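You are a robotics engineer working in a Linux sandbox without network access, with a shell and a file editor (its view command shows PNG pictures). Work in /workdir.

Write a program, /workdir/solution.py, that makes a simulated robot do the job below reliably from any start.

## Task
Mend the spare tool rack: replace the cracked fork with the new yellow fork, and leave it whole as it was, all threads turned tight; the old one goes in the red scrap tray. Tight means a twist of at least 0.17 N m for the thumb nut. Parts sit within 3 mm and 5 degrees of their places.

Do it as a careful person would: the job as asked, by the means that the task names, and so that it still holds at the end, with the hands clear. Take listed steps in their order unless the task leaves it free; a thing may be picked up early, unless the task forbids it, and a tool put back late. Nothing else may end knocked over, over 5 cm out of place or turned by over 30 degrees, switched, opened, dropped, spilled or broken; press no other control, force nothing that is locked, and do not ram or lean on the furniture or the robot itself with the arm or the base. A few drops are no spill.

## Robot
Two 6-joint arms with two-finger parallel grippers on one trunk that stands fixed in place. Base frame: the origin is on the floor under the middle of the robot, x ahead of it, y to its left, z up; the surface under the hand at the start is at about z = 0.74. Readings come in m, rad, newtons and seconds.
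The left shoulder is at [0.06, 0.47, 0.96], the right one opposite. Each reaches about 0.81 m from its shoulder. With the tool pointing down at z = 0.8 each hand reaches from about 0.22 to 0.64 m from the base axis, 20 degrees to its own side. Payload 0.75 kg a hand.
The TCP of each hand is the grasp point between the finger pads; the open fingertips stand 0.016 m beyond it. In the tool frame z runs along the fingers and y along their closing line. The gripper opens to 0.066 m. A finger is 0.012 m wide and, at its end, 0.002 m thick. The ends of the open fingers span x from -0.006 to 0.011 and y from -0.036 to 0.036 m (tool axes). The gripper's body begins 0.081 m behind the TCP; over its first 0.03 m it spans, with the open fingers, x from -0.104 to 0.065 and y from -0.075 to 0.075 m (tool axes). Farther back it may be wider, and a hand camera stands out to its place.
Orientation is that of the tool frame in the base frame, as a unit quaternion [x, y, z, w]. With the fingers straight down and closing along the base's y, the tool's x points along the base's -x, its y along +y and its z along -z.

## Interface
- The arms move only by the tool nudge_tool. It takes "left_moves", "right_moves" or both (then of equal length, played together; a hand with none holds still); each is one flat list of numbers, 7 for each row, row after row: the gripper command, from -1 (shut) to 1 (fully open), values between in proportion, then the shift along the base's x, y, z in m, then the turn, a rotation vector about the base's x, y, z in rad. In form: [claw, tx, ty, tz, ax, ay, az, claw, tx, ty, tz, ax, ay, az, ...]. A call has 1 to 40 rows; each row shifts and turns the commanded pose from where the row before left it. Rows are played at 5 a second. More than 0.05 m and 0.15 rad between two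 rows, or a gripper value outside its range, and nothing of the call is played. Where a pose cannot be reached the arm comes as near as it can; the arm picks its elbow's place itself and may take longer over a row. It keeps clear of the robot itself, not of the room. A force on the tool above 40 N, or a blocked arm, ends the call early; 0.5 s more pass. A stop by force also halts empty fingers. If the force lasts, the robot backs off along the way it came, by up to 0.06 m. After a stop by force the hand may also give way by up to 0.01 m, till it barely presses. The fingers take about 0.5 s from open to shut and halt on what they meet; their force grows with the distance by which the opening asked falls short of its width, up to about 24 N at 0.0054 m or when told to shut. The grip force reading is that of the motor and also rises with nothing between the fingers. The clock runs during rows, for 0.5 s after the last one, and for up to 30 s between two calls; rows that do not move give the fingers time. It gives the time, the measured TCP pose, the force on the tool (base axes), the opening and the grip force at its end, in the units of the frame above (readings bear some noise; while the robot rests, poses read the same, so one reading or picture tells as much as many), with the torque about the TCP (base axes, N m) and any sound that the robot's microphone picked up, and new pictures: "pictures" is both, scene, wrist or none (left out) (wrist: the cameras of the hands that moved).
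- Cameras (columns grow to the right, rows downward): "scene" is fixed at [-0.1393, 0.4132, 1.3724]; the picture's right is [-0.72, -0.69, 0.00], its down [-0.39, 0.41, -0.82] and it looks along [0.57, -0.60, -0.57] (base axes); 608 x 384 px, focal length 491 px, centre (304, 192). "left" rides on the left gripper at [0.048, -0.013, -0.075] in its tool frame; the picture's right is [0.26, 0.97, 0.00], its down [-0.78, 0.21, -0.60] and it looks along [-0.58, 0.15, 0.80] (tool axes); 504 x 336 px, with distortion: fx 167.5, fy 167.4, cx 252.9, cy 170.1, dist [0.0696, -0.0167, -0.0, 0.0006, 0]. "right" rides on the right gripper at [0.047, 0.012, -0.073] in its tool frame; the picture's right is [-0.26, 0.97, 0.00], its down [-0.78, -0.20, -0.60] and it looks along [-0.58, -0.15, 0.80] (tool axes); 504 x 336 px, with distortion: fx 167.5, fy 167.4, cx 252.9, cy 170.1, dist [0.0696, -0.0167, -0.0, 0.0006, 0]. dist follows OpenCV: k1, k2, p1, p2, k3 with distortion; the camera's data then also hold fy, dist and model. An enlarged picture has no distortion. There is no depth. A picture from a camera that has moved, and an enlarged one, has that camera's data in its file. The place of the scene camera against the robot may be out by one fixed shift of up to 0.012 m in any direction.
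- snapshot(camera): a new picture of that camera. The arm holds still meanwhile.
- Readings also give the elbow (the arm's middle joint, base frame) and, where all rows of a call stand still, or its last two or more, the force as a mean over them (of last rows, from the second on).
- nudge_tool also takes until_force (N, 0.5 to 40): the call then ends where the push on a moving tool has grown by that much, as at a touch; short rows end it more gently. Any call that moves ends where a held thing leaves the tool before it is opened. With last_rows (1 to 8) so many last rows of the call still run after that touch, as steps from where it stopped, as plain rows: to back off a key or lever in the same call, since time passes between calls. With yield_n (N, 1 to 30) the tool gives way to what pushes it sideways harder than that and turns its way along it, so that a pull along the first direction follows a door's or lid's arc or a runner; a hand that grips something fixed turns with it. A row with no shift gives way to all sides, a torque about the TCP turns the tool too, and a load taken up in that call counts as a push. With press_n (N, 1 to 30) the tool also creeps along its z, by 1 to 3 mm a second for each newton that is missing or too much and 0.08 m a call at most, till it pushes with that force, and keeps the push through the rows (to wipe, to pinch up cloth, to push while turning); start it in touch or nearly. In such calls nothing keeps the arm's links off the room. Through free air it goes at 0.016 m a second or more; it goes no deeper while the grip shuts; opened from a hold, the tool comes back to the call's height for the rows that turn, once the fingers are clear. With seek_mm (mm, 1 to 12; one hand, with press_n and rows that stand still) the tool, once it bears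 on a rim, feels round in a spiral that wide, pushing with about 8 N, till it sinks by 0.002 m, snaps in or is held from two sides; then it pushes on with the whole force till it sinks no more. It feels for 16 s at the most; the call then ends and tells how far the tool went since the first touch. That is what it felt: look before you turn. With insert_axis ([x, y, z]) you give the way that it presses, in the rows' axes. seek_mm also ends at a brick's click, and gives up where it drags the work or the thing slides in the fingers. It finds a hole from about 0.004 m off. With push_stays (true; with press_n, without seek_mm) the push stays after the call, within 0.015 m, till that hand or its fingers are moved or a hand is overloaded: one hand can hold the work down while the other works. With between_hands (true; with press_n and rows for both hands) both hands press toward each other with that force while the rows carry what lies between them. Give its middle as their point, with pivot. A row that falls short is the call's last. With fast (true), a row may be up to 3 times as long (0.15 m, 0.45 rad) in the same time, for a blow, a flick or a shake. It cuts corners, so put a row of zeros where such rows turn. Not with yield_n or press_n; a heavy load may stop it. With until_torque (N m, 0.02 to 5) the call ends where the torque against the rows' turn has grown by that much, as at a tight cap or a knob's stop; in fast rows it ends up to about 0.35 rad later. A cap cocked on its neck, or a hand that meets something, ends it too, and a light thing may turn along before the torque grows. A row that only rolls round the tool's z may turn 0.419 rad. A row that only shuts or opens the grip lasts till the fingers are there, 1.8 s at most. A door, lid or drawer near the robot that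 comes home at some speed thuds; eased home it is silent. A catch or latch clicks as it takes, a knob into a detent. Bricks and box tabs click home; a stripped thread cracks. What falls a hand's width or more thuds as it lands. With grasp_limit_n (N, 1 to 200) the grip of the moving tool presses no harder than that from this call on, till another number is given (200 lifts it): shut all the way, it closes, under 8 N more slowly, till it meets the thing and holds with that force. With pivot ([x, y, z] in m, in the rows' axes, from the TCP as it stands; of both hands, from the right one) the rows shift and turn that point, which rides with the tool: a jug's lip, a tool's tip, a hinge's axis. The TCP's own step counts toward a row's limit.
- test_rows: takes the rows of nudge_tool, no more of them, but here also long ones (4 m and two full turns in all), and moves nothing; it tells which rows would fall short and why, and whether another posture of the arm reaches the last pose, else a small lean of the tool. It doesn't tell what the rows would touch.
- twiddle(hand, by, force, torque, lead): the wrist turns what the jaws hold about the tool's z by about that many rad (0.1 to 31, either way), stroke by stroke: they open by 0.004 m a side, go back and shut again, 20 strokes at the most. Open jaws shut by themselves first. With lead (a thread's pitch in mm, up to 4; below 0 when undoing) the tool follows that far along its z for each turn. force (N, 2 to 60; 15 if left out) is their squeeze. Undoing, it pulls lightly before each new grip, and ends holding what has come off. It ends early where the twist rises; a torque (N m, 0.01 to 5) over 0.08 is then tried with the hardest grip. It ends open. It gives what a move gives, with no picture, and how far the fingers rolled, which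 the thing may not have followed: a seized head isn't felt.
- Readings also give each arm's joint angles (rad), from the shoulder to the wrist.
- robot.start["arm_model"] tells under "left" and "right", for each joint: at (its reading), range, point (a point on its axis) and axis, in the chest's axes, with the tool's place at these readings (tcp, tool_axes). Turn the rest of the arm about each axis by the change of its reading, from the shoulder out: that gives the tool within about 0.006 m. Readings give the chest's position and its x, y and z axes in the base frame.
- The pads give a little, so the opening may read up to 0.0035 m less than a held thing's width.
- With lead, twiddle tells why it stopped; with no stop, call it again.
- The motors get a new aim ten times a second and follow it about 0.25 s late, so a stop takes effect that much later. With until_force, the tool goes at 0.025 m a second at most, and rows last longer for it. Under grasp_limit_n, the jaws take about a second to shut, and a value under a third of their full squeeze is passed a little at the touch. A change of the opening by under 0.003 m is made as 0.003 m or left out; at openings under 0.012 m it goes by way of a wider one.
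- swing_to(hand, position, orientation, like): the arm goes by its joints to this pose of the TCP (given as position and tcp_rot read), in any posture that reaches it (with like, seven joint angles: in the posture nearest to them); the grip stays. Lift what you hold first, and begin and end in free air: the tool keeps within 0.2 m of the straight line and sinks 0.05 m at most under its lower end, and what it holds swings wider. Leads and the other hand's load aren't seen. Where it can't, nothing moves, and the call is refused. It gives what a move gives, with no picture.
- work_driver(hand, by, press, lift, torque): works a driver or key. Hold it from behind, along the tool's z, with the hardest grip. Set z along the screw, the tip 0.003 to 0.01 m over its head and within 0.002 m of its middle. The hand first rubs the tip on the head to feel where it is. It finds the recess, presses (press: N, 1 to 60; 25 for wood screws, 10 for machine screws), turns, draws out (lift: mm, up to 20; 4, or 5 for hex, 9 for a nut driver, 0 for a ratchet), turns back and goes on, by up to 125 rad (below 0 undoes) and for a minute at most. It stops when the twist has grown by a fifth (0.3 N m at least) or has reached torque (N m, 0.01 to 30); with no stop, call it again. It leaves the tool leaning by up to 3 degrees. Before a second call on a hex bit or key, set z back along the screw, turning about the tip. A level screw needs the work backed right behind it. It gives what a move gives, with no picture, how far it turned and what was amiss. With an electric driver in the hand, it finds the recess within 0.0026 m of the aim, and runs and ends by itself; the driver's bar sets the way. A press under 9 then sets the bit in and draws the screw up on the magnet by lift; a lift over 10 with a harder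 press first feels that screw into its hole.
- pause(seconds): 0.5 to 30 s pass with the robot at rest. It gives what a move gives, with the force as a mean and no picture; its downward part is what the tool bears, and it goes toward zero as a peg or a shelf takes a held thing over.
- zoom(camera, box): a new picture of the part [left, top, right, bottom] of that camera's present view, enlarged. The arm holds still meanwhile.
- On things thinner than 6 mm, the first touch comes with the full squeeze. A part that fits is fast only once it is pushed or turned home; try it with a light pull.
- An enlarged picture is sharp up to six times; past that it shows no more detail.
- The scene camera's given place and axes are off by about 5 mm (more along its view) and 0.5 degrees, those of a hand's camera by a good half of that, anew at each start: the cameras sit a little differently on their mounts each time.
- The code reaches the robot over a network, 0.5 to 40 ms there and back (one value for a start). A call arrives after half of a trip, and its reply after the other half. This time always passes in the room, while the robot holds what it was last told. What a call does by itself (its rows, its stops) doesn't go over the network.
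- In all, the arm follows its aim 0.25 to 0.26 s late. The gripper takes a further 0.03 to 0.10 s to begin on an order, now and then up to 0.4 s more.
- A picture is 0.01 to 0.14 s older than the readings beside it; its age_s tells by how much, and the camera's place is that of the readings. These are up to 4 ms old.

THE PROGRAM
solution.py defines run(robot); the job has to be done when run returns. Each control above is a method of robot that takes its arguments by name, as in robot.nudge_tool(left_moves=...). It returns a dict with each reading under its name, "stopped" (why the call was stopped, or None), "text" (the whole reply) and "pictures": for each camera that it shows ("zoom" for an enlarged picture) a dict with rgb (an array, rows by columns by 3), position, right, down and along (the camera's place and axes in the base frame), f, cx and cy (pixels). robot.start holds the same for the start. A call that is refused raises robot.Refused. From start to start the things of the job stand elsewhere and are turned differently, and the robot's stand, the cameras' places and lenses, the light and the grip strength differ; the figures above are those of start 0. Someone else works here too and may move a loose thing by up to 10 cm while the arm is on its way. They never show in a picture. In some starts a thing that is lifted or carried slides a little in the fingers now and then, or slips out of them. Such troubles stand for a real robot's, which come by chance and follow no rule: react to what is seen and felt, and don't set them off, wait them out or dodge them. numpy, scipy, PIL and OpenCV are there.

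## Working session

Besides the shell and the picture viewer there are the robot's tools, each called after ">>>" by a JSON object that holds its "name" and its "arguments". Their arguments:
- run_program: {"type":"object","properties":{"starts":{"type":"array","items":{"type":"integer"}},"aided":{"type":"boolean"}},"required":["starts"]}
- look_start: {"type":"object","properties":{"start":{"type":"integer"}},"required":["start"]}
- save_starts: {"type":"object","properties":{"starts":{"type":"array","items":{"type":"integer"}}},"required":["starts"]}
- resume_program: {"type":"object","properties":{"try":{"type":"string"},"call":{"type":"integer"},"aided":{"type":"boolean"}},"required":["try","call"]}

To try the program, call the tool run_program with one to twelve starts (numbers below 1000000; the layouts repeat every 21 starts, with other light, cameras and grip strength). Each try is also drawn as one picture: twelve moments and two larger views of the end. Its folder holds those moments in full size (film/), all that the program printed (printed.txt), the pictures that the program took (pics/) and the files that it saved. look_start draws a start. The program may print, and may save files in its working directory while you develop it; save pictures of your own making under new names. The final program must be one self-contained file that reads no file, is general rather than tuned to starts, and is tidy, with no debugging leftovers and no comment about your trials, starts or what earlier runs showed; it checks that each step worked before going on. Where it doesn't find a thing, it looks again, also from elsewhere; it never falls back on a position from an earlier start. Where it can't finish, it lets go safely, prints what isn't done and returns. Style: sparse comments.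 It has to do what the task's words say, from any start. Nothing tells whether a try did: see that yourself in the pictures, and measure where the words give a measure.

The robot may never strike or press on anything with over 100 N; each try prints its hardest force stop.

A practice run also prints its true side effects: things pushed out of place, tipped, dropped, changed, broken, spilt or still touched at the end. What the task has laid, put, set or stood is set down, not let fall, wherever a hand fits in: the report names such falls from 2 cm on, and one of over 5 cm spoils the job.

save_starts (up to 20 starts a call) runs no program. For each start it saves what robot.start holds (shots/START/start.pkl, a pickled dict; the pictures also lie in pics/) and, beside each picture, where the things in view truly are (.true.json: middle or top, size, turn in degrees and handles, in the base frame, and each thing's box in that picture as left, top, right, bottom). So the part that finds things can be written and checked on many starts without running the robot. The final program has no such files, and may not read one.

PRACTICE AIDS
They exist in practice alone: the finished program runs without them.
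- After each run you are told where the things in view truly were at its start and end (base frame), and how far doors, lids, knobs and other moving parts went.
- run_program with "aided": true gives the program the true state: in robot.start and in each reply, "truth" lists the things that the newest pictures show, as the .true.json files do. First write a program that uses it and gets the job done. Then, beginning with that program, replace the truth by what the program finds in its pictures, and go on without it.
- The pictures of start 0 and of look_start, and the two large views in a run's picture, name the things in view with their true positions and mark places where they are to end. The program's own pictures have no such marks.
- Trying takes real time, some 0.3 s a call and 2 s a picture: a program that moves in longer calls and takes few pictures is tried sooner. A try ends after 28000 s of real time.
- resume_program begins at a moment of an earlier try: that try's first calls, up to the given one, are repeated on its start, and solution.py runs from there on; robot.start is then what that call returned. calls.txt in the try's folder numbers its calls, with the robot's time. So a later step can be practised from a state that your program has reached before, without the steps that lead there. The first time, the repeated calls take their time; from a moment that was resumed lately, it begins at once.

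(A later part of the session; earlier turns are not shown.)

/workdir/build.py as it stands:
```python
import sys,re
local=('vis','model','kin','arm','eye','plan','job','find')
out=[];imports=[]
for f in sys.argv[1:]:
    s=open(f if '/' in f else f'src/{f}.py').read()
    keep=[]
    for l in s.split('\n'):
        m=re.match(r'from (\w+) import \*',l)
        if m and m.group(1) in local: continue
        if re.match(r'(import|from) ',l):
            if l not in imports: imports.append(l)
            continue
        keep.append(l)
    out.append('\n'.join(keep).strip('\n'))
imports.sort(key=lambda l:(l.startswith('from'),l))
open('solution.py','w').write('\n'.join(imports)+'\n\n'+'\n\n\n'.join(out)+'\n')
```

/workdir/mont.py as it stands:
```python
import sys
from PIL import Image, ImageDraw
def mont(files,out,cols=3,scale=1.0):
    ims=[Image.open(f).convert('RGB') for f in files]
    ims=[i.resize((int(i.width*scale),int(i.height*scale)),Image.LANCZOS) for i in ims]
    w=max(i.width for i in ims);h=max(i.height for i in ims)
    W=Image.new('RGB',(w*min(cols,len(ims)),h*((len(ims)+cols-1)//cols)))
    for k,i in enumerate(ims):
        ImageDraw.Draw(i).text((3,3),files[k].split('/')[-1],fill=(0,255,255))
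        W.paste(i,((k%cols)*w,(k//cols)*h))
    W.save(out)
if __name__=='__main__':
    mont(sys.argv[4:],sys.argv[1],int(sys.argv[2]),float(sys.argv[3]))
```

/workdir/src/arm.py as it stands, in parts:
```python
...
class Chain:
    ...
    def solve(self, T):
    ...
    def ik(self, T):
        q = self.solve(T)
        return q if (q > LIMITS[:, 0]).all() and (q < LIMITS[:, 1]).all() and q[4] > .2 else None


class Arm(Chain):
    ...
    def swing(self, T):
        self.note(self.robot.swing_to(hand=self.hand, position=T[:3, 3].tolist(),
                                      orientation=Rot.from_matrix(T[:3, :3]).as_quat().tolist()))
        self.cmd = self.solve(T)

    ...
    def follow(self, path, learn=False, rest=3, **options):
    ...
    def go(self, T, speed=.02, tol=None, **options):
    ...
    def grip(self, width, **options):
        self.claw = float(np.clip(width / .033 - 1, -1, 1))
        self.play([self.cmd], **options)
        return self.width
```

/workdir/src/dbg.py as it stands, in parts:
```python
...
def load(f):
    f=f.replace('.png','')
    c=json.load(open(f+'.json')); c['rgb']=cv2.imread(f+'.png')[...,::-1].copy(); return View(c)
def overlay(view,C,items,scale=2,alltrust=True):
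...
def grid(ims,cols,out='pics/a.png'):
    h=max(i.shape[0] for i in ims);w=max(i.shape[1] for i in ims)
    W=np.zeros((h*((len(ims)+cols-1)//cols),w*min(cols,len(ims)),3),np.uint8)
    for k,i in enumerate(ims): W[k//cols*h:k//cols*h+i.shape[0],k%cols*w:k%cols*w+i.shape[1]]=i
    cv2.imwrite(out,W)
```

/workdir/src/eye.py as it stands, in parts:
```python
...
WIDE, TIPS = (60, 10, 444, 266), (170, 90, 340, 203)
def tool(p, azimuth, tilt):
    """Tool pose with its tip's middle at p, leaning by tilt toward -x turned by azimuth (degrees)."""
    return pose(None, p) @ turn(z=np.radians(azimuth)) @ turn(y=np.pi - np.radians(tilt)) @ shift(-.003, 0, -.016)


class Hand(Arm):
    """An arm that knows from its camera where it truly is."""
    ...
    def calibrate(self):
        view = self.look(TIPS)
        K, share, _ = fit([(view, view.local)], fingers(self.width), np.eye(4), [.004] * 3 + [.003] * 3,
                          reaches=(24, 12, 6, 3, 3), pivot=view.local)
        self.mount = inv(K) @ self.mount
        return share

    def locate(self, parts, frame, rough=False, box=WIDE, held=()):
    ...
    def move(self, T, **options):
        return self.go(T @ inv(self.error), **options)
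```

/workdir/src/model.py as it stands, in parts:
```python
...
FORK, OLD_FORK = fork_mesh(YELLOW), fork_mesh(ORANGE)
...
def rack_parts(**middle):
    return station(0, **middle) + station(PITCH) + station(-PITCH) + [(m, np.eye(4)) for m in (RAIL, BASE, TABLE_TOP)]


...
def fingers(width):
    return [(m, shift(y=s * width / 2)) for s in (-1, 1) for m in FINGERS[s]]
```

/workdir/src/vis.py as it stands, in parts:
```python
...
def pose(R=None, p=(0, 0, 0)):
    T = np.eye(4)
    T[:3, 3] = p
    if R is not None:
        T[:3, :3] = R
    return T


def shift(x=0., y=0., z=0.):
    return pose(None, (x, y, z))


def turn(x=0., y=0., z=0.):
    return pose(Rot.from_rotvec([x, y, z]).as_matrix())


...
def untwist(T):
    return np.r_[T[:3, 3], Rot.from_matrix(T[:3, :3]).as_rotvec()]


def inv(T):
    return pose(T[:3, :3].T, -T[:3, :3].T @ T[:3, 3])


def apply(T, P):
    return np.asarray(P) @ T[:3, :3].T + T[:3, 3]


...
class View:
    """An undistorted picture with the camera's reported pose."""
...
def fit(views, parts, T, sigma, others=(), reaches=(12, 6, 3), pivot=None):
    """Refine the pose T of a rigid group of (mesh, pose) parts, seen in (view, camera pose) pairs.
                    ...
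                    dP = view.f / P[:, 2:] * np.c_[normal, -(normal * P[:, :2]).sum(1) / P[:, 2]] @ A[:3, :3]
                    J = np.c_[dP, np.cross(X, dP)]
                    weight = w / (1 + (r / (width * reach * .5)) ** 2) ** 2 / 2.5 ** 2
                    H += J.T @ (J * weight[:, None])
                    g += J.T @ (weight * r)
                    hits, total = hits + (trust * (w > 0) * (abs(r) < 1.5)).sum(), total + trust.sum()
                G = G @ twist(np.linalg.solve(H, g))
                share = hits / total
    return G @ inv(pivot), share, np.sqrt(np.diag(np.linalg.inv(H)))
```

>>> {"name": "run_program", "arguments": {"starts": [1], "aided": true}}

```text
start 1: the program ran to its end; ended at 74 s after 24 calls; force stops 0; side effects: fork strip is still touched; fork nuta is still touched; old fork is still touched; picture: runs/009_start1/film.png
truly, at the start (base frame, m): yellow fork middle [0.447, 0.211, 0.849], turned 90.0 degrees; clamp strip middle [0.465, 0.211, 0.858], turned -90.0 degrees; spare tool holder middle [0.408, 0.211, 0.849], turned -90.0 degrees; yellow fork middle [0.368, 0.323, 0.744], turned -36.0 degrees; clamp strip middle [0.465, 0.103, 0.858], turned -90.0 degrees; spare tool holder middle [0.408, 0.103, 0.849], turned -90.0 degrees; yellow fork middle [0.447, -0.006, 0.849], turned 90.0 degrees; clamp strip middle [0.465, -0.006, 0.858], turned -90.0 degrees; spare tool holder middle [0.408, -0.006, 0.849], turned -90.0 degrees; thumb nut middle [0.465, 0.234, 0.869], turned -90.0 degrees; thumb nut middle [0.465, 0.19, 0.869], turned -90.0 degrees; thumb nut middle [0.465, 0.125, 0.869], turned -90.0 degrees; thumb nut middle [0.465, 0.081, 0.869], turned -90.0 degrees; thumb nut middle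 [0.465, 0.017, 0.869], turned -90.0 degrees; thumb nut middle [0.465, -0.027, 0.869], turned -90.0 degrees; cracked fork middle [0.447, 0.103, 0.849], turned 90.0 degrees
truly, at the end (base frame, m): yellow fork middle [0.447, 0.211, 0.849], turned 90.0 degrees; clamp strip middle [0.465, 0.211, 0.858], turned -90.0 degrees; spare tool holder middle [0.408, 0.211, 0.849], turned -90.0 degrees; yellow fork middle [0.368, 0.323, 0.744], turned -36.0 degrees; clamp strip middle [0.465, 0.103, 0.858], turned -90.0 degrees; spare tool holder middle [0.408, 0.103, 0.849], turned -90.0 degrees; yellow fork middle [0.447, -0.006, 0.849], turned 90.0 degrees; clamp strip middle [0.465, -0.006, 0.858], turned -90.0 degrees; spare tool holder middle [0.408, -0.006, 0.849], turned -90.0 degrees; thumb nut middle [0.465, 0.234, 0.869], turned -90.0 degrees; thumb nut middle [0.465, 0.19, 0.869], turned -90.0 degrees; thumb nut middle [0.465, 0.125, 0.869], turned -2.0 degrees; thumb nut middle [0.465, 0.081, 0.869], turned -90.0 degrees; thumb nut middle [0.465, 0.017, 0.869], turned -90.0 degrees; thumb nut middle [0.465, -0.027, 0.869], turned -90.0 degrees; cracked fork middle [0.447, 0.103, 0.849], turned 90.0 degrees
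left 0.8633093525179856 [-1.9 -3.9 -2.4] [ 0.  0. -0.]
right 0.9411764705882353 [ 1.3 -1.3  1.1] [ 0. -0. -0.]
0.1 0.79 [0.7 0.7 0.4 5.3 7.3 2.6] [ 0.5 -3.4  1. ] [-0.5 -1.  -1.2] off [ 2.3 -2.3  2.7] [-1.  -0.6 -1.2]
0.07 0.81 [0.5 0.6 0.4 5.6 5.3 2.6] [ 0.2 -4.   1.1] [-0.7 -0.4 -1.1] off [-0.3  0.4  0.1] [-0.4  0.4  0.1]
0.045 0.71 [0.5 0.4 0.3 3.7 8.7 2.7] [ 0.8 -4.2  0.7] [-1.  -0.4 -0.9] off [ 0.2  0.1 -0.5] [-0.3  0.1 -0. ]
0.04 0.71 [0.4 0.3 0.3 3.2 8.4 2.5] [ 1.  -4.1  0.6] [-1.  -0.4 -0.9] off [0.4 1.5 3.4] [0.1 0.1 0.5]
off [-0.7  0.2  0.4] [ 0.1 -0.2  0.3]
before [ 0. 22. 24.] -90.0 0
0.7761490683229815 off [-0.3  0.4  0.4] [ 0.3 -0.2  0.3]
time_s: 58.7
left_position: [0.4589, 0.1336, 0.8698]
left_tcp_rot: [0.928, -0.372, 0.003, 0.019]
left_ft_force: [-4.9, 3.1, 0.5]
left_torque: [-0.04, -0.27, -0.18]
left_width: 0.0262
left_grasp_force: 15.0
left_joint angles: [0.686, 0.665, 0.0, 1.21, 0.037, 1.246, 3.053]
left_elbow: [0.2388, 0.323, 1.1589]
right_position: [0.3036, -0.2998, 1.0384]
right_tcp_rot: [0.001, 1.0, -0.006, -0.009]
right_ft_force: [0.9, -0.7, -0.3]
right_torque: [-0.03, 0.03, 0.03]
right_width: 0.0659
right_grasp_force: 0.1
right_joint angles: [0.611, -0.187, 0.0, 1.85, 0.0, 1.501, 0.611]
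right_elbow: [0.0619, -0.468, 1.2661]
chest position: [0.0, -0.0001, 0.96]
chest axes: [[1.0, 0.0, 0.0001], [0.0, 1.0, 0.0], [-0.0001, 0.0, 1.0]]
fingers rolled: -1.972
strokes: 5
stopped: the arm has no room for the strokes
[ 5.4 10.4 12.9] [  -0.4    3.5 -137.1] 0.0262
0 [ 0. 22. 24.] -4.0 0
['time_s: 74.0', 'fingers rolled: 0.0', 'strokes: 0', 'stopped: the grip shut on nothing']
[ 8.4 14.  12.7] [  -1.9    3.5 -137.6] 0.017
1 [ 0. 22. 24.] -2.0 0
{'stopped': 'the grip shut on nothing', 'time_s': 74.0, 'left_position': [0.4559, 0.1372, 0.8701], 'left_tcp_rot': [0.93, -0.368, -0.007, 0.019], 'left_ft_force': [1.7, -0.5, 2.6], 'left_mean force': [1.03, -0.69, 2.83], 'left_torque': [0.06, 0.12, -0.06], 'left_width': 0.017, 'left_grasp_force': 14.3, 'left_joint angles': [0.684, 0.661, 0.0, 1.215, 0.042, 1.267, 3.058], 'left_elbow': [0.2389, 0.324, 1.1599], 'fingers rolled': 0.0, 'strokes': 0}
```

```bash
cd /workdir; ls src runs; ls runs/009_start1/pics | grep png | tr '\n' ' '; cat runs/009_start1/calls.txt | tail -14; python3 mont.py pics/a.png 3 1.0 $(ls runs/009_start1/pics/*.png | tail -6)
```

```text
runs:
002_start20
003_start0
004_start10
004_start14
005_start0
006_start0
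007_start0
007_start7
008_start7
009_start1

src:
arm.py
dbg.py
eye.py
kin.py
model.py
vis.py
000_left.png 000_right.png 000_scene.png 002_zoom.png 004_zoom.png 007_zoom.png 009_zoom.png 011_zoom.png 014_zoom.png 022_left.png 023_zoom.png 026_left.png 029_left.png 11 12.6 s nudge_tool
12 12.6 s zoom
13 13.7 s nudge_tool
14 15.0 s nudge_tool
15 16.3 s nudge_tool
16 17.7 s nudge_tool
17 19.0 s nudge_tool
18 20.3 s nudge_tool
19 20.3 s snapshot
20 20.4 s zoom
21 58.7 s twiddle
22 58.7 s snapshot
23 74.0 s twiddle
24 74.0 s snapshot
```

View /workdir/pics/a.png

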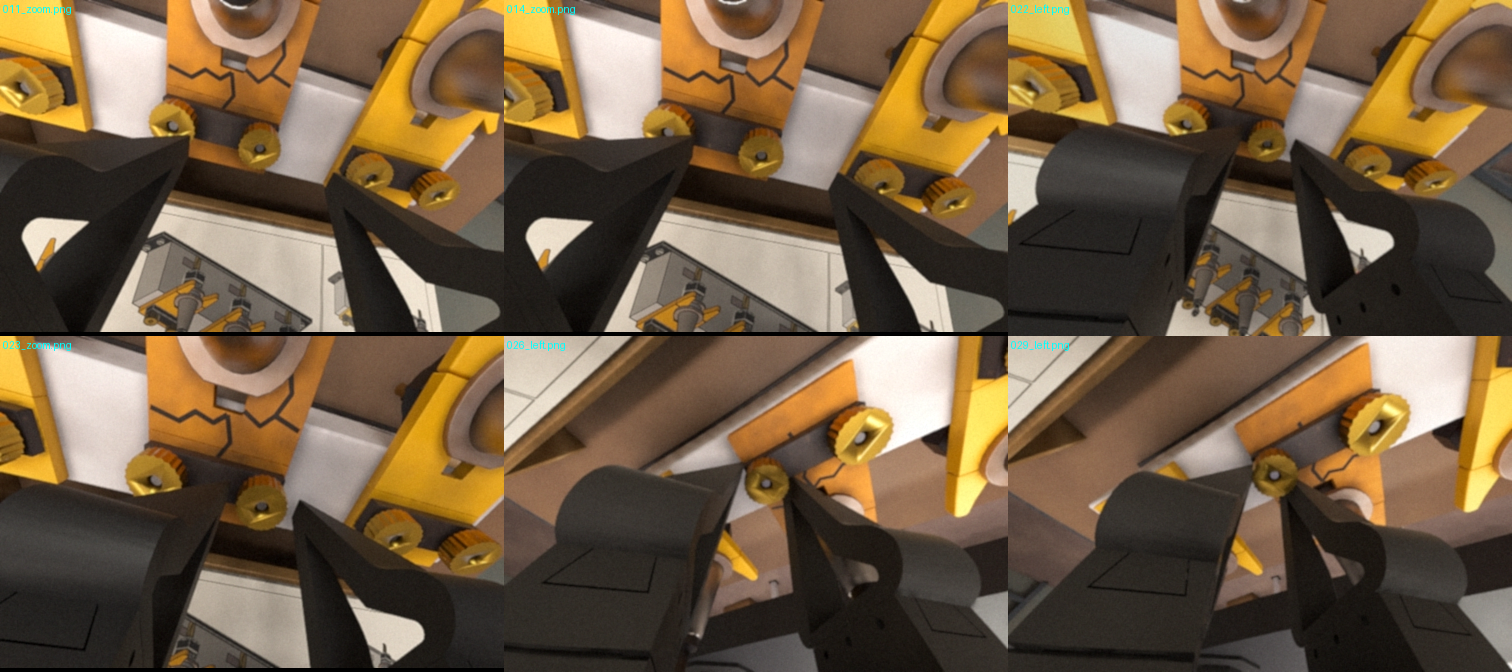

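```bash
cd /workdir
cat > /tmp/head.py <<'EOF'
import pickle, time
np.set_printoptions(precision=1, suppress=True, linewidth=170)
def fmt(T):
    v=untwist(T); return '%s %s'%(v[:3]*1000, np.degrees(v[3:]))
def truerack(robot):
    f=[t for t in robot.start['truth'] if t['name']=='cracked fork'][0]
    return pose(None,f['centre'])@turn(z=np.radians(f['yaw']-90))@shift(.018,0,-.004)
def things(robot,rack,name,y=0,cam='left',r=.04):
    out=[]
    for t in robot.snapshot(camera=cam).get('truth',[]):
        c=apply(inv(rack),t['centre'])
        if name in t['name'] and abs(c[1]-y)<r: out.append('%s yaw %s tilt %s'%(c*1000,t['yaw'],t['tilt']))
    return out
EOF
cat > /tmp/main.py <<'EOF'
def run(robot):
    rack=truerack(robot)
    H={h:Hand(robot,h) for h in ('left','right')}
    for h,a in H.items(): a.swing(tool((.3,-.3*a.sign,1.03),0,0)); a.calibrate()
    a=H['left']
    parts=rack_parts(fork=OLD_FORK)
    for z,rough in ((.10,True),(.06,True),(.04,False)):
        a.move(rack@tool((0,.022,z),0,0)); a.locate(parts,rack,rough)
    a.grip(.032)
    z=.021
    at=lambda az,z: rack@tool((0,.022,z),az,0)
    def arc(a0,a1,z0,z1):
        n=int(abs(a1-a0)/8)+1
        return [a.ik(at(a0+(a1-a0)*k/n,z0+(z1-z0)*k/n)@inv(a.error)) for k in range(1,n+1)]
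    a.move(at(0,z),tol=.001)
    a.follow(arc(0,-60,z,z))
    for i in range(24):
        a.grip(0); w=a.width; print(i,'grip',w,a.reply['left_grasp_force'],a.torque[2].round(2),fmt(inv(at(-60,z))@a.true))
        a.follow(arc(-60,60,z,z),rest=1); print('   turned',a.width,a.torque[2].round(2),a.force,fmt(inv(at(60,z))@a.true),a.reply['stopped'],[l for l in a.reply['text'].split('\n') if 'sound' in l or 'hear' in l])
        a.grip(.032)
        a.follow(arc(60,-60,z,z),rest=1); s=things(robot,rack,'nut',.022,r=.02); print('   nut',s)
        if not s or 'tilt 0' not in s[0]: break
        z=.021+(float(s[0].strip('[').split(']')[0].split()[2])-24)/1000
EOF
python3 build.py vis model arm eye /tmp/head.py /tmp/main.py
```

```text
(no output)
```

>>> {"name": "run_program", "arguments": {"starts": [1], "aided": true}}

```text
start 1: the program ran to its end; ended at 273 s after 133 calls; force stops 0; side effects: none; picture: runs/010_start1/film.png
truly, at the start (base frame, m): yellow fork middle [0.447, 0.211, 0.849], turned 90.0 degrees; clamp strip middle [0.465, 0.211, 0.858], turned -90.0 degrees; spare tool holder middle [0.408, 0.211, 0.849], turned -90.0 degrees; yellow fork middle [0.368, 0.323, 0.744], turned -36.0 degrees; clamp strip middle [0.465, 0.103, 0.858], turned -90.0 degrees; spare tool holder middle [0.408, 0.103, 0.849], turned -90.0 degrees; yellow fork middle [0.447, -0.006, 0.849], turned 90.0 degrees; clamp strip middle [0.465, -0.006, 0.858], turned -90.0 degrees; spare tool holder middle [0.408, -0.006, 0.849], turned -90.0 degrees; thumb nut middle [0.465, 0.234, 0.869], turned -90.0 degrees; thumb nut middle [0.465, 0.19, 0.869], turned -90.0 degrees; thumb nut middle [0.465, 0.125, 0.869], turned -90.0 degrees; thumb nut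 middle [0.465, 0.081, 0.869], turned -90.0 degrees; thumb nut middle [0.465, 0.017, 0.869], turned -90.0 degrees; thumb nut middle [0.465, -0.027, 0.869], turned -90.0 degrees; cracked fork middle [0.447, 0.103, 0.849], turned 90.0 degrees
truly, at the end (base frame, m): yellow fork middle [0.447, 0.211, 0.849], turned 90.0 degrees; clamp strip middle [0.465, 0.211, 0.858], turned -90.0 degrees; spare tool holder middle [0.408, 0.211, 0.849], turned -90.0 degrees; yellow fork middle [0.368, 0.323, 0.744], turned -36.0 degrees; clamp strip middle [0.465, 0.103, 0.858], turned -90.0 degrees; spare tool holder middle [0.408, 0.103, 0.849], turned -90.0 degrees; yellow fork middle [0.447, -0.006, 0.849], turned 90.0 degrees; clamp strip middle [0.465, -0.006, 0.858], turned -90.0 degrees; spare tool holder middle [0.408, -0.006, 0.849], turned -90.0 degrees; thumb nut middle [0.465, 0.234, 0.869], turned -90.0 degrees; thumb nut middle [0.465, 0.19, 0.869], turned -90.0 degrees; thumb nut middle [0.465, 0.125, 0.875], turned 78.0 degrees; thumb nut middle [0.465, 0.081, 0.869], turned -90.0 degrees; thumb nut middle [0.465, 0.017, 0.869], turned -90.0 degrees; thumb nut middle [0.465, -0.027, 0.869], turned -90.0 degrees; cracked fork middle [0.447, 0.103, 0.849], turned 90.0 degrees
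 yaw -127.0 tilt 0']
11 grip 0.0194 32.0 0.07 [ 3.1 -1.9  0.9] [-0.8  0.2  0.2]
   turned 0.0197 -0.01 [ 15.6 -11.5  -9.6] [-2.5 -2.2  0.8] [ 0.3 -0.9 -0.2] None []
   nut ['[ 0. 22. 28.] yaw -8.0 tilt 0']
12 grip 0.0208 32.3 0.1 [ 4.3 -2.2 -0.8] [-0.9  0.1  0.3]
   turned 0.0205 0.0 [ 26.6 -20.2  -2.9] [-1.5 -1.9 -1.4] [ 0.5 -1.  -0.2] None []
   nut ['[ 0. 22. 28.] yaw 113.0 tilt 0']
13 grip 0.0208 32.8 0.1 [ 3.2 -2.  -0.5] [-0.9  0.3  0.2]
   turned 0.0194 -0.07 [ 17.2 -12.7  -6.4] [ 0.2 -2.1 -0.5] [ 0.3 -0.7  0.2] None []
   nut ['[ 0. 22. 29.] yaw -143.0 tilt 0']
14 grip 0.0208 31.7 0.02 [ 3.8 -2.2  0.1] [-1.1 -0.   0.3]
   turned 0.02 0.03 [ 22.7 -15.8  -1.9] [-2.2 -2.1 -1.1] [ 0.2 -0.9 -0.2] None []
   nut ['[ 0. 22. 29.] yaw -12.0 tilt 0']
15 grip 0.0208 31.7 0.06 [ 3.8 -2.1 -1.1] [-1.  -0.1  0.5]
   turned 0.0208 0.0 [ 26.4 -19.2  -2.8] [-2.1 -2.1 -1.8] [ 0.4 -1.2 -0.2] None []
   nut ['[ 0. 22. 29.] yaw 109.0 tilt 0']
16 grip 0.0205 32.4 0.06 [ 3.3 -1.9 -1.4] [-1.   0.1  0.2]
   turned 0.0197 -0.03 [ 23.  -16.7  -5.4] [-1.7 -2.1 -1.4] [ 0.3 -1.3 -0.2] None []
   nut ['[ 0. 22. 30.] yaw -142.0 tilt 0']
17 grip 0.0205 32.7 0.06 [ 4.5 -2.  -0.3] [-1.1 -0.1  0.2]
   turned 0.0205 0.02 [ 17.5 -13.7  -1.9] [-0.8 -1.4 -3.6] [ 0.  -1.2 -0.2] None []
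   nut ['[ 0. 22. 30.] yaw -14.0 tilt 0']
18 grip 0.0208 32.1 0.05 [ 4.5 -2.8 -1.1] [-1.3 -0.1  0.2]
   turned 0.0208 -0.04 [ 18.6 -14.3  -2.4] [ 0.2 -1.5 -3.2] [-0.  -1.1 -0.2] None []
   nut ['[ 0. 22. 30.] yaw 66.0 tilt 0']
19 grip 0.0208 32.2 -0.02 [ 4.3 -2.3 -2.4] [-1.3 -0.2  0.2]
   turned 0.0 0.03 [ 2.4 -2.3  1.4] [13.7  4.8 -4.2] [-0.8 -0.6 15. ] stopped in row 16 (left hand): the held thing left the tool; the commanded pose is now the measured one []
   nut ['[ 0. 22. 30.] yaw 75.0 tilt 0']
20 grip 0.0 24.7 0.03 [ -0.3   0.9 -10.7] [1.3 0.4 0.7]
   turned 0.0 0.02 [ 6.9 -6.  -3.1] [ -1.   -4.2 -12.1] [ 1.5 -0.6  0.3] None []
   nut ['[ 0. 22. 30.] yaw 76.0 tilt 0']
21 grip 0.0 24.9 0.04 [ -0.5   1.5 -10.8] [1.2 0.5 0.6]
   turned 0.0 0.01 [ 13.9 -11.2  -0.7] [ -0.6  -4.3 -11.7] [ 1.6 -0.5  0.4] None []
   nut ['[ 0. 22. 30.] yaw 76.0 tilt 0']
22 grip 0.0 24.8 -0.03 [ -0.1   1.2 -10.7] [1.2 0.4 0.6]
   turned 0.0 0.01 [ 16.2 -13.2  -1. ] [ -0.2  -3.9 -12.1] [ 1.5 -0.5  0.3] None []
   nut ['[ 0. 22. 30.] yaw 76.0 tilt 0']
23 grip 0.0 24.8 -0.01 [ -0.7   0.9 -11. ] [1.  0.6 0.6]
   turned 0.0 0.03 [ 15.1 -11.4   0.6] [ -0.5  -2.8 -12.2] [ 1.5 -0.6  0.3] None []
   nut ['[ 0. 22. 30.] yaw 78.0 tilt 0']
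```

```bash
cd /workdir; head -36 runs/010_start1/printed.txt | cut -c1-150; ls runs/010_start1/pics | grep left.png | tr '\n' ' '
```

```text
0 grip 0.02 32.1 -0.01 [ 1.1 -1.8  2.9] [0.1 0.7 0.5]
   turned 0.0194 0.04 [ 21.7 -14.9  -1.1] [-4.5 -2.3  2.6] [ 0.5 -0.6 -0.4] None []
   nut ['[ 0. 22. 24.] yaw 37.0 tilt 0']
1 grip 0.0203 32.2 0.01 [ 1.7 -2.   2.4] [-0.1  0.5  0.7]
   turned 0.0197 0.03 [ 22.2 -16.5  -2.4] [-3.3 -2.4  1.8] [ 0.5 -0.5 -0.2] None []
   nut ['[ 0. 22. 25.] yaw 172.0 tilt 0']
2 grip 0.0205 31.3 0.0 [ 2.1 -2.   2.9] [-0.2  0.4  0.5]
   turned 0.0197 -0.01 [ 19.1 -13.7  -4.7] [-2.8 -2.3  2.4] [ 0.3 -0.5  0.2] None []
   nut ['[ 0. 22. 25.] yaw -54.0 tilt 0']
3 grip 0.0205 32.0 -0.04 [ 1.7 -1.9  1.8] [-0.5  0.6  0.5]
   turned 0.0197 0.02 [11.3 -7.7 -8. ] [-4.5 -2.2  1.2] [ 0.6 -0.7 -0.6] None []
   nut ['[ 0. 22. 25.] yaw 81.0 tilt 0']
4 grip 0.0205 32.1 0.03 [ 1.8 -1.9  1.1] [-0.2  0.4  0.5]
   turned 0.0197 -0.02 [13.2 -8.  -7.7] [-3.1 -2.2  0.5] [ 0.8 -0.6 -0.4] None []
   nut ['[ 0. 22. 26.] yaw -144.0 tilt 0']
5 grip 0.0205 31.5 0.04 [ 2.8 -1.9  1.8] [-0.4  0.4  0.2]
   turned 0.0203 -0.01 [ 23.3 -16.2  -3.1] [-3.1 -2.1  1.4] [ 0.4 -0.8 -0.2] None []
   nut ['[ 0. 22. 26.] yaw -13.0 tilt 0']
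6 grip 0.0208 32.0 0.05 [ 3.4 -2.   0.4] [-0.5  0.2  0.1]
   turned 0.0208 0.0 [ 21.9 -15.6  -3.3] [-2.5 -2.1  0.1] [ 0.5 -0.8 -0.2] None []
   nut ['[ 0. 22. 26.] yaw 111.0 tilt 0']
7 grip 0.0208 32.6 0.07 [ 2.5 -2.1  1. ] [-0.6  0.3  0.5]
   turned 0.0197 0.0 [ 19.4 -14.4  -7.2] [-1.2 -2.2  1.2] [ 0.5 -0.8 -0.1] None []
   nut ['[ 0. 22. 27.] yaw -142.0 tilt 0']
8 grip 0.0205 32.3 0.03 [ 3.5 -2.1  1.3] [-0.5  0.3  0.5]
   turned 0.0197 -0.02 [ 24.  -19.1  -3.1] [-2.2 -2.2  0.5] [ 0.3 -0.9 -0.2] None []
   nut ['[ 0. 22. 27.] yaw -10.0 tilt 0']
9 grip 0.0208 31.9 0.1 [ 2.9 -2.   0. ] [-0.6  0.4  0.3]
   turned 0.0208 0.02 [ 24.6 -17.3  -2.3] [-2.6 -2.1 -0.8] [ 0.3 -0.9 -0.4] None []
   nut ['[ 0. 22. 27.] yaw 115.0 tilt 0']
10 grip 0.0208 32.2 0.06 [ 2.9 -2.   0.4] [-0.6  0.3  0.5]
   turned 0.0208 0.01 [ 22.2 -17.4  -6.3] [-2.1 -2.2  0.5] [ 0.3 -0.9 -0.2] None []
   nut ['[ 0. 22. 28.] yaw -127.0 tilt 0']
11 grip 0.0194 32.0 0.07 [ 3.1 -1.9  0.9] [-0.8  0.2  0.2]
   turned 0.0197 -0.01 [ 15.6 -11.5  -9.6] [-2.5 -2.2  0.8] [ 0.3 -0.9 -0.2] None []
   nut ['[ 0. 22. 28.] yaw -8.0 tilt 0']
000_left.png 022_left.png 029_left.png 036_left.png 043_left.png 050_left.png 057_left.png 064_left.png 071_left.png 077_left.png 083_left.png 090_left.png 096_left.png 102_left.png 108_left.png 114_left.png 120_left.png 126_left.png 132_left.png 137_left.png 143_left.png 149_left.png 155_left.png 160_left.png 166_left.png 
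```

```bash
cd /workdir
tail -32 runs/007_start7/solution.py; ls -la runs/007*/*.pkl runs/004*/*.pkl runs/005*/*.pkl runs/006*/*.pkl 2>/dev/null
```

```text
    def grip(self, width, **options):
        self.claw = float(np.clip(width / .033 - 1, -1, 1))
        self.play([self.cmd], **options)
        return self.width


def tool(p,az,tilt):
    return pose(None,p)@turn(z=np.radians(az))@turn(y=-np.radians(tilt))@turn(y=np.pi)
def run(robot):
    f=[t for t in robot.start['truth'] if t['name']=='cracked fork'][0]
    rack=pose(None,f['centre'])@turn(z=np.radians(f['yaw']-90))@shift(.018,0,-.004)
    arms={h:Arm(robot,h) for h in ('left','right')}
    data=[]
    home={h:tool((.3,-.3*a.sign,1.05),0,0) for h,a in arms.items()}
    for h,a in arms.items(): a.swing(home[h])
    for h,a in arms.items():
        def shot(tag,box=(90,60,414,276)):
            pic=robot.zoom(camera=h,box=list(box))['pictures']['zoom']
            data.append(dict(h=h,tag=tag,read=a.read,q=a.q,cmd=a.cmd,pic=pic,w=a.width))
        for w in (.066,.04,.02,0):
            a.grip(w); shot('fingers',(0,0,504,336)); shot('fingers2',(170,90,340,203))
        a.grip(.066)
        for p,az,tilt in [((-.12,0,.13),0,30),((-.06,0,.13),0,30),((-.06,0,.13),30,35),((-.06,0,.13),-10,45),((-.03,0,.12),20,50),((-.06,0,.13),45,25),((-.06,.03,.13),0,30),((-.12,0,.13),0,30),((-.14,0,.05),10,55),((-.14,0,.04),30,55),((-.14,0,.05),10,55),((-.14,0,.05),0,20),((-.14,0,.13),0,30)]:
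            T=rack@tool((p[0],-a.sign*p[1],p[2]),az*a.sign,tilt)
            if a.ik(T) is None: print('no reach',p,az,tilt); continue
            a.go(T); e1=1000*(a.read-T)[:3,3]; t0=a.reply['time_s']
            a.go(T,tol=.0007)
            print(h,p,az,tilt,e1.round(1),(1000*(a.read-T)[:3,3]).round(1),round(a.reply['time_s']-t0,1),a.reply['stopped'])
            shot('rack')
        print((a.lag*1000).round())
        a.go(home[h])
    pickle.dump((rack,data,{h:a.log for h,a in arms.items()}),open('log.pkl','wb'))
-rw-r--r-- 1 agent agent   692886 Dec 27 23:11 runs/006_start0/log.pkl
-rw-r--r-- 1 agent agent 21149713 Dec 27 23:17 runs/007_start0/log.pkl
-rw-r--r-- 1 agent agent 21150673 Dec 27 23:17 runs/007_start7/log.pkl
```

```bash
cd /workdir; cat > /tmp/main.py <<'EOF'
def run(robot):
    rack=truerack(robot)
    H={h:Hand(robot,h) for h in ('left','right')}
    home={h:tool((.3,-.33*a.sign,1.05),0,0) for h,a in H.items()}
    data=[]; rng=np.random.default_rng(1)
    for h,a in H.items(): a.swing(home[h])
    for h,a in H.items():
        def shot(tag,box=WIDE):
            pic=robot.zoom(camera=h,box=list(box))['pictures']['zoom']
            data.append(dict(h=h,tag=tag,read=a.read,q=a.q,cmd=a.cmd,pic=pic,w=a.width))
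        shot('fingers',TIPS)
        n=0
        while n<36:
            tilt=rng.uniform(5,45); az=rng.uniform(-30,70)*a.sign; roll=rng.uniform(-70,70)
            T=rack@tool((rng.uniform(-.14,-.02),rng.uniform(-.07,.07),rng.uniform(.135,.16)),az,tilt)@turn(z=np.radians(roll))
            q=a.ik(T)
            if q is None: continue
            n+=1
            a.follow([a.q+(q-a.q)*k/6 for k in range(1,7)]); shot('rack')
        a.go(home[h])
        for k in range(25):
            q=None
            while q is None:
                q=a.ik(tool((rng.uniform(.25,.42),-a.sign*rng.uniform(.2,.5),rng.uniform(.99,1.1)),rng.uniform(-30,30),rng.uniform(0,50)))
            a.follow([a.q+(q-a.q)*k/6 for k in range(1,7)])
        a.go(home[h])
    pickle.dump((rack,data,{h:a.log for h,a in H.items()}),open('log.pkl','wb'))
EOF
python3 build.py vis model arm eye /tmp/head.py /tmp/main.py
```

```text
(no output)
```

>>> {"name": "run_program", "arguments": {"starts": [0,7], "aided": true}}

```text
start 0: the program ran to its end; ended at 363 s after 202 calls; force stops 0; side effects: none; picture: runs/011_start0/film.png
truly, at the start (base frame, m): yellow fork middle [0.447, 0.111, 0.849], turned 90.0 degrees; clamp strip middle [0.465, 0.111, 0.858], turned -90.0 degrees; spare tool holder middle [0.408, 0.111, 0.849], turned -90.0 degrees; yellow fork middle [0.34, 0.101, 0.744], turned 54.0 degrees; clamp strip middle [0.465, 0.003, 0.858], turned -90.0 degrees; spare tool holder middle [0.408, 0.003, 0.849], turned -90.0 degrees; yellow fork middle [0.447, -0.106, 0.849], turned 90.0 degrees; clamp strip middle [0.465, -0.106, 0.858], turned -90.0 degrees; spare tool holder middle [0.408, -0.106, 0.849], turned -90.0 degrees; thumb nut middle [0.465, 0.134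, 0.869], turned -90.0 degrees; thumb nut middle [0.465, 0.09, 0.869], turned -90.0 degrees; thumb nut middle [0.465, 0.025, 0.869], turned -90.0 degrees; thumb nut middle [0.465, -0.019, 0.869], turned -90.0 degrees; thumb nut middle [0.465, -0.083, 0.869], turned -90.0 degrees; thumb nut middle [0.465, -0.127, 0.869], turned -90.0 degrees; cracked fork middle [0.447, 0.003, 0.849], turned 90.0 degrees
truly, at the end (base frame, m): yellow fork middle [0.447, 0.111, 0.849], turned 90.0 degrees; clamp strip middle [0.465, 0.111, 0.858], turned -90.0 degrees; spare tool holder middle [0.408, 0.111, 0.849], turned -90.0 degrees; yellow fork middle [0.34, 0.101, 0.744], turned 54.0 degrees; clamp strip middle [0.465, 0.003, 0.858], turned -90.0 degrees; spare tool holder middle [0.408, 0.003, 0.849], turned -90.0 degrees; yellow fork middle [0.447, -0.106, 0.849], turned 90.0 degrees; clamp strip middle [0.465, -0.106, 0.858], turned -90.0 degrees; spare tool holder middle [0.408, -0.106, 0.849], turned -90.0 degrees; thumb nut middle [0.465, 0.134, 0.869], turned -90.0 degrees; thumb nut middle [0.465, 0.09, 0.869], turned -90.0 degrees; thumb nut middle [0.465, 0.025, 0.869], turned -90.0 degrees; thumb nut middle [0.465, -0.019, 0.869], turned -90.0 degrees; thumb nut middle [0.465, -0.083, 0.869], turned -90.0 degrees; thumb nut middle [0.465, -0.127, 0.869], turned -90.0 degrees; cracked fork middle [0.447, 0.003, 0.849], turned 90.0 degrees

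start 7: the program ran to its end; ended at 366 s after 202 calls; force stops 0; side effects: none; picture: runs/011_start7/film.png
truly, at the start (base frame, m): yellow fork middle [0.497, 0.111, 0.849], turned 90.0 degrees; clamp strip middle [0.515, 0.111, 0.858], turned -90.0 degrees; spare tool holder middle [0.458, 0.111, 0.849], turned -90.0 degrees; yellow fork middle [0.374, 0.176, 0.744], turned -152.0 degrees; clamp strip middle [0.515, 0.003, 0.858], turned -90.0 degrees; spare tool holder middle [0.458, 0.003, 0.849], turned -90.0 degrees; yellow fork middle [0.497, -0.106, 0.849], turned 90.0 degrees; clamp strip middle [0.515, -0.106, 0.858], turned -90.0 degrees; spare tool holder middle [0.458, -0.106, 0.849], turned -90.0 degrees; thumb nut middle [0.515, 0.134, 0.869], turned -90.0 degrees; thumb nut middle [0.515, 0.09, 0.869], turned -90.0 degrees; thumb nut middle [0.515, 0.025, 0.869], turned -90.0 degrees; thumb nut middle [0.515, -0.019, 0.869], turned -90.0 degrees; thumb nut middle [0.515, -0.083, 0.869], turned -90.0 degrees; thumb nut middle [0.515, -0.127, 0.869], turned -90.0 degrees; cracked fork middle [0.497, 0.003, 0.849], turned 90.0 degrees
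truly, at the end (base frame, m): yellow fork middle [0.497, 0.111, 0.849], turned 90.0 degrees; clamp strip middle [0.515, 0.111, 0.858], turned -90.0 degrees; spare tool holder middle [0.458, 0.111, 0.849], turned -90.0 degrees; yellow fork middle [0.374, 0.176, 0.744], turned -152.0 degrees; clamp strip middle [0.515, 0.003, 0.858], turned -90.0 degrees; spare tool holder middle [0.458, 0.003, 0.849], turned -90.0 degrees; yellow fork middle [0.497, -0.106, 0.849], turned 90.0 degrees; clamp strip middle [0.515, -0.106, 0.858], turned -90.0 degrees; spare tool holder middle [0.458, -0.106, 0.849], turned -90.0 degrees; thumb nut middle [0.515, 0.134, 0.869], turned -90.0 degrees; thumb nut middle [0.515, 0.09, 0.869], turned -90.0 degrees; thumb nut middle [0.515, 0.025, 0.869], turned -90.0 degrees; thumb nut middle [0.515, -0.019, 0.869], turned -90.0 degrees; thumb nut middle [0.515, -0.083, 0.869], turned -90.0 degrees; thumb nut middle [0.515, -0.127, 0.869], turned -90.0 degrees; cracked fork middle [0.497, 0.003, 0.849], turned 90.0 degrees
```

```bash
cd /workdir; cat > /tmp/an1.py <<'EOF'
import sys,pickle; sys.path.insert(0,'src')
from eye import *
np.set_printoptions(precision=1, suppress=True, linewidth=170)
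st=sys.argv[1]
rack,data,logs=pickle.load(open(f'runs/011_start{st}/log.pkl','rb'))
parts=rack_parts(fork=OLD_FORK); out=[]
for d in data:
    v=View(d['pic']); loc=inv(d['read'])@v.T
    if d['tag']=='fingers':
        K,s,_=fit([(v,loc)],fingers(d['w']),np.eye(4),[.004]*3+[.003]*3,reaches=(24,12,6,3,3),pivot=loc); mount=inv(K); E=np.eye(4); continue
    T=d['read']@E
    for sig,re in (([.008]*3+[.06]*3,(30,20,12,6,3)),([.008]*3+[.06]*3,(8,4,3))):
        G,s,sd=fit([(v,T@mount@loc)],parts,rack,sig,[(m,T@L) for m,L in fingers(d['w'])],re,inv(rack)@T)
        T=rack@inv(G)@T
    if s>.5: E=inv(d['read'])@T
    out.append((d['h'],d['q'],d['read'],T,s,sd))
pickle.dump(out,open(f'/tmp/fit{st}.pkl','wb'))
print(st,np.array([o[4] for o in out]).round(2).tolist())
EOF
export OMP_NUM_THREADS=1; python3 /tmp/an1.py 0 & python3 /tmp/an1.py 7; wait
cat > /tmp/an2.py <<'EOF'
import sys,pickle; sys.path.insert(0,'src')
from eye import *
np.set_printoptions(precision=1, suppress=True, linewidth=170)
for st in '07':
    out=pickle.load(open(f'/tmp/fit{st}.pkl','rb'))
    for h in ('left','right'):
        c=Chain(h); D=[o for o in out if o[0]==h and o[4]>.5]
        dq=np.array([c.solve(o[3])-o[1] for o in D]); Q=np.array([o[1] for o in D])
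        print(st,h,len(D),'mean',dq.mean(0)*1000,'sd',dq.std(0)*1000,'qsd',Q.std(0)*1000,'fit sd',np.median([o[5] for o in D],0)*1000)
EOF
python3 /tmp/an2.py
```

```text
7 [0.37, 0.85, 0.9, 0.83, 0.86, 0.23, 0.83, 0.29, 0.87, 0.86, 0.27, 0.19, 0.83, 0.38, 0.87, 0.32, 0.25, 0.89, 0.36, 0.87, 0.85, 0.83, 0.85, 0.15, 0.11, 0.23, 0.17, 0.18, 0.12, 0.16, 0.19, 0.29, 0.14, 0.56, 0.03, 0.05, 0.81, 0.83, 0.74, 0.87, 0.86, 0.87, 0.82, 0.81, 0.8, 0.87, 0.86, 0.82, 0.8, 0.84, 0.57, 0.13, 0.04, 0.06, 0.13, 0.11, 0.05, 0.08, 0.08, 0.12, 0.05, 0.1, 0.1, 0.11, 0.12, 0.1, 0.08, 0.08, 0.18, 0.14, 0.11, 0.11]
0 [0.83, 0.77, 0.8, 0.82, 0.74, 0.85, 0.84, 0.79, 0.81, 0.87, 0.76, 0.8, 0.78, 0.76, 0.27, 0.16, 0.18, 0.2, 0.25, 0.19, 0.22, 0.14, 0.24, 0.23, 0.18, 0.24, 0.14, 0.21, 0.19, 0.19, 0.26, 0.29, 0.27, 0.2, 0.2, 0.26, 0.72, 0.81, 0.77, 0.75, 0.78, 0.8, 0.84, 0.77, 0.76, 0.76, 0.82, 0.79, 0.71, 0.78, 0.13, 0.57, 0.05, 0.05, 0.16, 0.04, 0.04, 0.12, 0.05, 0.03, 0.04, 0.03, 0.01, 0.0, 0.02, 0.04, 0.03, 0.04, 0.0, 0.01, 0.04, 0.05]
0 left 14 mean [ -8.8  18.7 -19.    9.9  21.8   7.7] sd [ 9.2 27.1 59.4 18.1 33.  23.5] qsd [130.3 228.1 413.  266.7 380.3 489.3] fit sd [1.4 1.4 0.8 7.5 8.3 4.1]
0 right 15 mean [-13.1 -23.6  28.4  47.5 -11.1   9.8] sd [10.1 11.7 31.  16.7 22.3 19.5] qsd [115.9 181.  297.1 250.9 300.5 665.2] fit sd [1.8 1.5 0.9 8.2 8.8 5.3]
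7 left 15 mean [ -34.    48.2 -101.8   49.9  116.5  -31.2] sd [10.1 30.4 90.3 12.5 73.8 14.9] qsd [126.5 208.  380.7 254.9 378.8 731.9] fit sd [1.5 1.4 1.  8.  8.8 4. ]
7 right 15 mean [-12.1  15.2 -11.7  13.1  -1.8 -36. ] sd [ 8.  19.2 32.5  8.8 19.2 13.7] qsd [125.4 123.2 227.8 308.8 264.  726.1] fit sd [1.3 1.4 1.3 8.8 8.7 4.4]
```

```bash
cd /workdir; cat > /tmp/an3.py <<'EOF'
import sys,pickle; sys.path.insert(0,'src')
from eye import *
from dbg import *
rack,data,logs=pickle.load(open(f'runs/011_start0/log.pkl','rb'))
parts=rack_parts(fork=OLD_FORK); ims=[]
for i in (13,15,17,25,52,56):
    d=data[i]; v=View(d['pic'])
    ims.append(overlay(v,v.T,[(m,rack@L) for m,L in parts],1))
    print(i,d['h'],np.round(d['q'],2),np.round(d['q']-d['cmd'],3))
grid(ims,3)
EOF
python3 /tmp/an3.py
```

```text
13 left [ 1.28  0.86  0.55 -0.68  1.77  0.77] [ 0.001  0.01   0.005  0.005  0.001 -0.003]
15 left [ 0.92  0.72  0.67 -0.05  1.6   0.62] [ 0.001  0.04   0.029  0.003 -0.009  0.002]
17 left [ 1.34  0.65  0.95 -0.78  1.46  2.09] [-0.    -0.     0.022  0.006 -0.005  0.003]
25 left [ 0.94  0.5   1.05  0.05  1.38 -0.89] [ 0.001  0.     0.019 -0.002 -0.004  0.001]
52 right [ 1.13  0.43  1.3  -0.54  0.96  0.04] [-0.001  0.001  0.01   0.008  0.     0.002]
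56 right [ 0.89  0.57  0.93 -0.01  1.43 -0.41] [-0.002  0.003  0.016 -0.001 -0.002 -0.001]
```

View /workdir/pics/a.png

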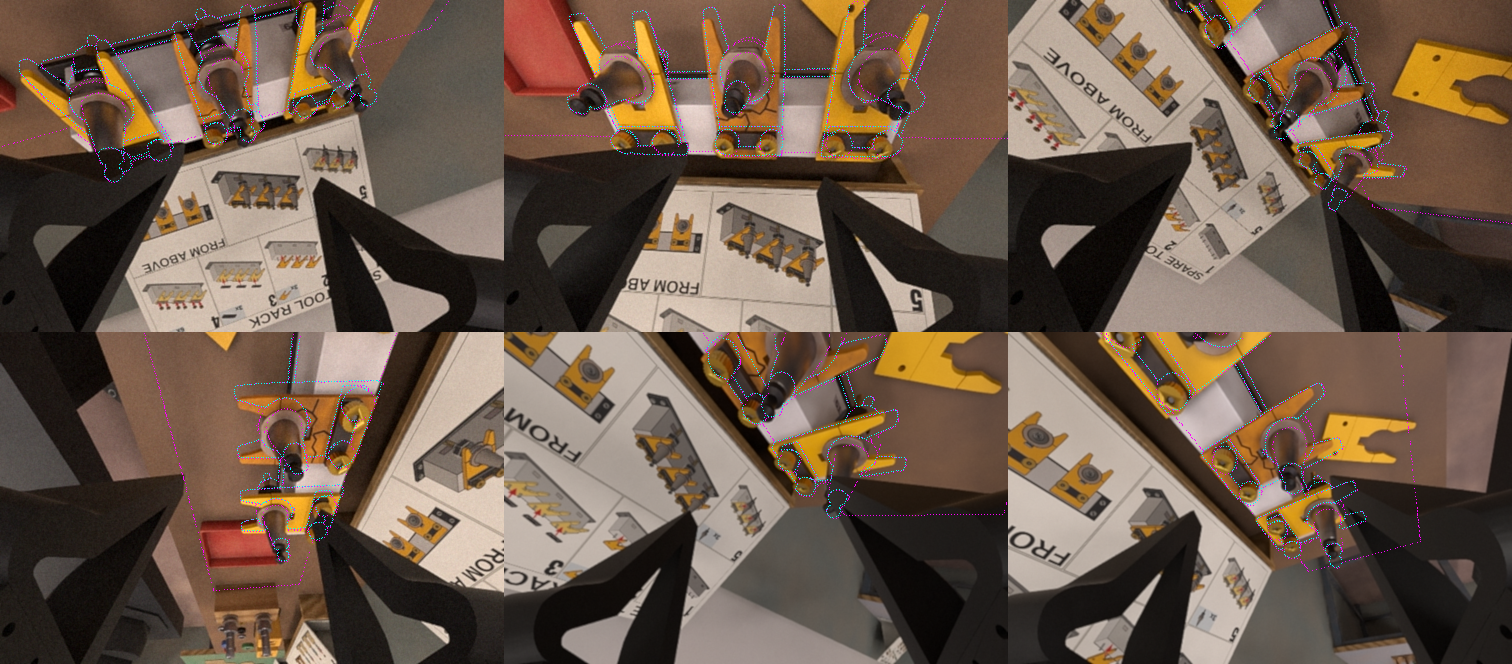

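```bash
cd /workdir; sed -i 's/    return G @ inv(pivot), share, np.sqrt(np.diag(np.linalg.inv(H)))/    return twist(untwist(G @ inv(pivot))), share, np.linalg.inv(H)/' src/vis.py
sed -i 's/        T=rack@inv(G)@T/        T=twist(untwist(rack@inv(G)@T))/' /tmp/an1.py
sed -i "s/np.median(\[o\[5\] for o in D\],0)/np.median([np.diag(o[5])**.5 for o in D],0)/" /tmp/an2.py
export OMP_NUM_THREADS=1; python3 /tmp/an1.py 0 & python3 /tmp/an1.py 7; wait; python3 /tmp/an2.py
```

```text
7 [0.37, 0.85, 0.9, 0.83, 0.86, 0.23, 0.83, 0.29, 0.87, 0.86, 0.27, 0.19, 0.83, 0.38, 0.87, 0.32, 0.25, 0.89, 0.36, 0.87, 0.85, 0.83, 0.84, 0.23, 0.15, 0.29, 0.86, 0.8, 0.8, 0.87, 0.34, 0.37, 0.85, 0.86, 0.85, 0.89, 0.81, 0.83, 0.74, 0.87, 0.86, 0.87, 0.82, 0.81, 0.8, 0.87, 0.86, 0.81, 0.79, 0.79, 0.86, 0.88, 0.87, 0.87, 0.87, 0.82, 0.83, 0.88, 0.81, 0.84, 0.85, 0.86, 0.83, 0.87, 0.84, 0.89, 0.79, 0.83, 0.88, 0.83, 0.87, 0.84]
0 [0.83, 0.77, 0.8, 0.82, 0.74, 0.85, 0.84, 0.79, 0.81, 0.87, 0.76, 0.8, 0.77, 0.74, 0.82, 0.71, 0.75, 0.8, 0.78, 0.77, 0.78, 0.79, 0.75, 0.77, 0.78, 0.86, 0.7, 0.85, 0.79, 0.73, 0.73, 0.79, 0.82, 0.74, 0.8, 0.91, 0.72, 0.81, 0.77, 0.75, 0.78, 0.8, 0.84, 0.77, 0.76, 0.76, 0.82, 0.79, 0.71, 0.78, 0.76, 0.83, 0.82, 0.68, 0.78, 0.81, 0.8, 0.8, 0.73, 0.74, 0.72, 0.82, 0.81, 0.76, 0.74, 0.81, 0.78, 0.78, 0.71, 0.8, 0.8, 0.82]
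0 left 36 mean [-11.6  16.7 -19.1  16.2  21.7   2.1] sd [ 8.  19.5 40.9 19.5 23.1 21.5] qsd [122.5 214.5 389.2 267.2 384.3 807.4] fit sd [1.4 1.4 0.9 7.8 8.6 4.6]
0 right 36 mean [-14.  -22.8  28.5  44.8 -11.7   8.3] sd [10.7 12.8 26.3 15.  18.2 22.8] qsd [124.2 176.  302.  284.5 303.4 726. ] fit sd [1.5 1.5 1.  8.3 9.1 4.6]
7 left 22 mean [-37.4  45.4 -86.3  52.7  99.5 -29.4] sd [ 3.6 27.  52.9 11.2 31.9 14.2] qsd [117.  210.1 378.7 254.5 341.  739.3] fit sd [1.4 1.4 1.  8.1 8.7 4.1]
7 right 36 mean [ -7.9   9.9  -3.4   9.9  -5.6 -33.4] sd [ 7.  17.8 35.7 17.5 22.8 17.2] qsd [107.5 169.2 300.3 273.6 326.9 810.3] fit sd [1.5 1.4 1.1 8.3 8.7 4.5]
```

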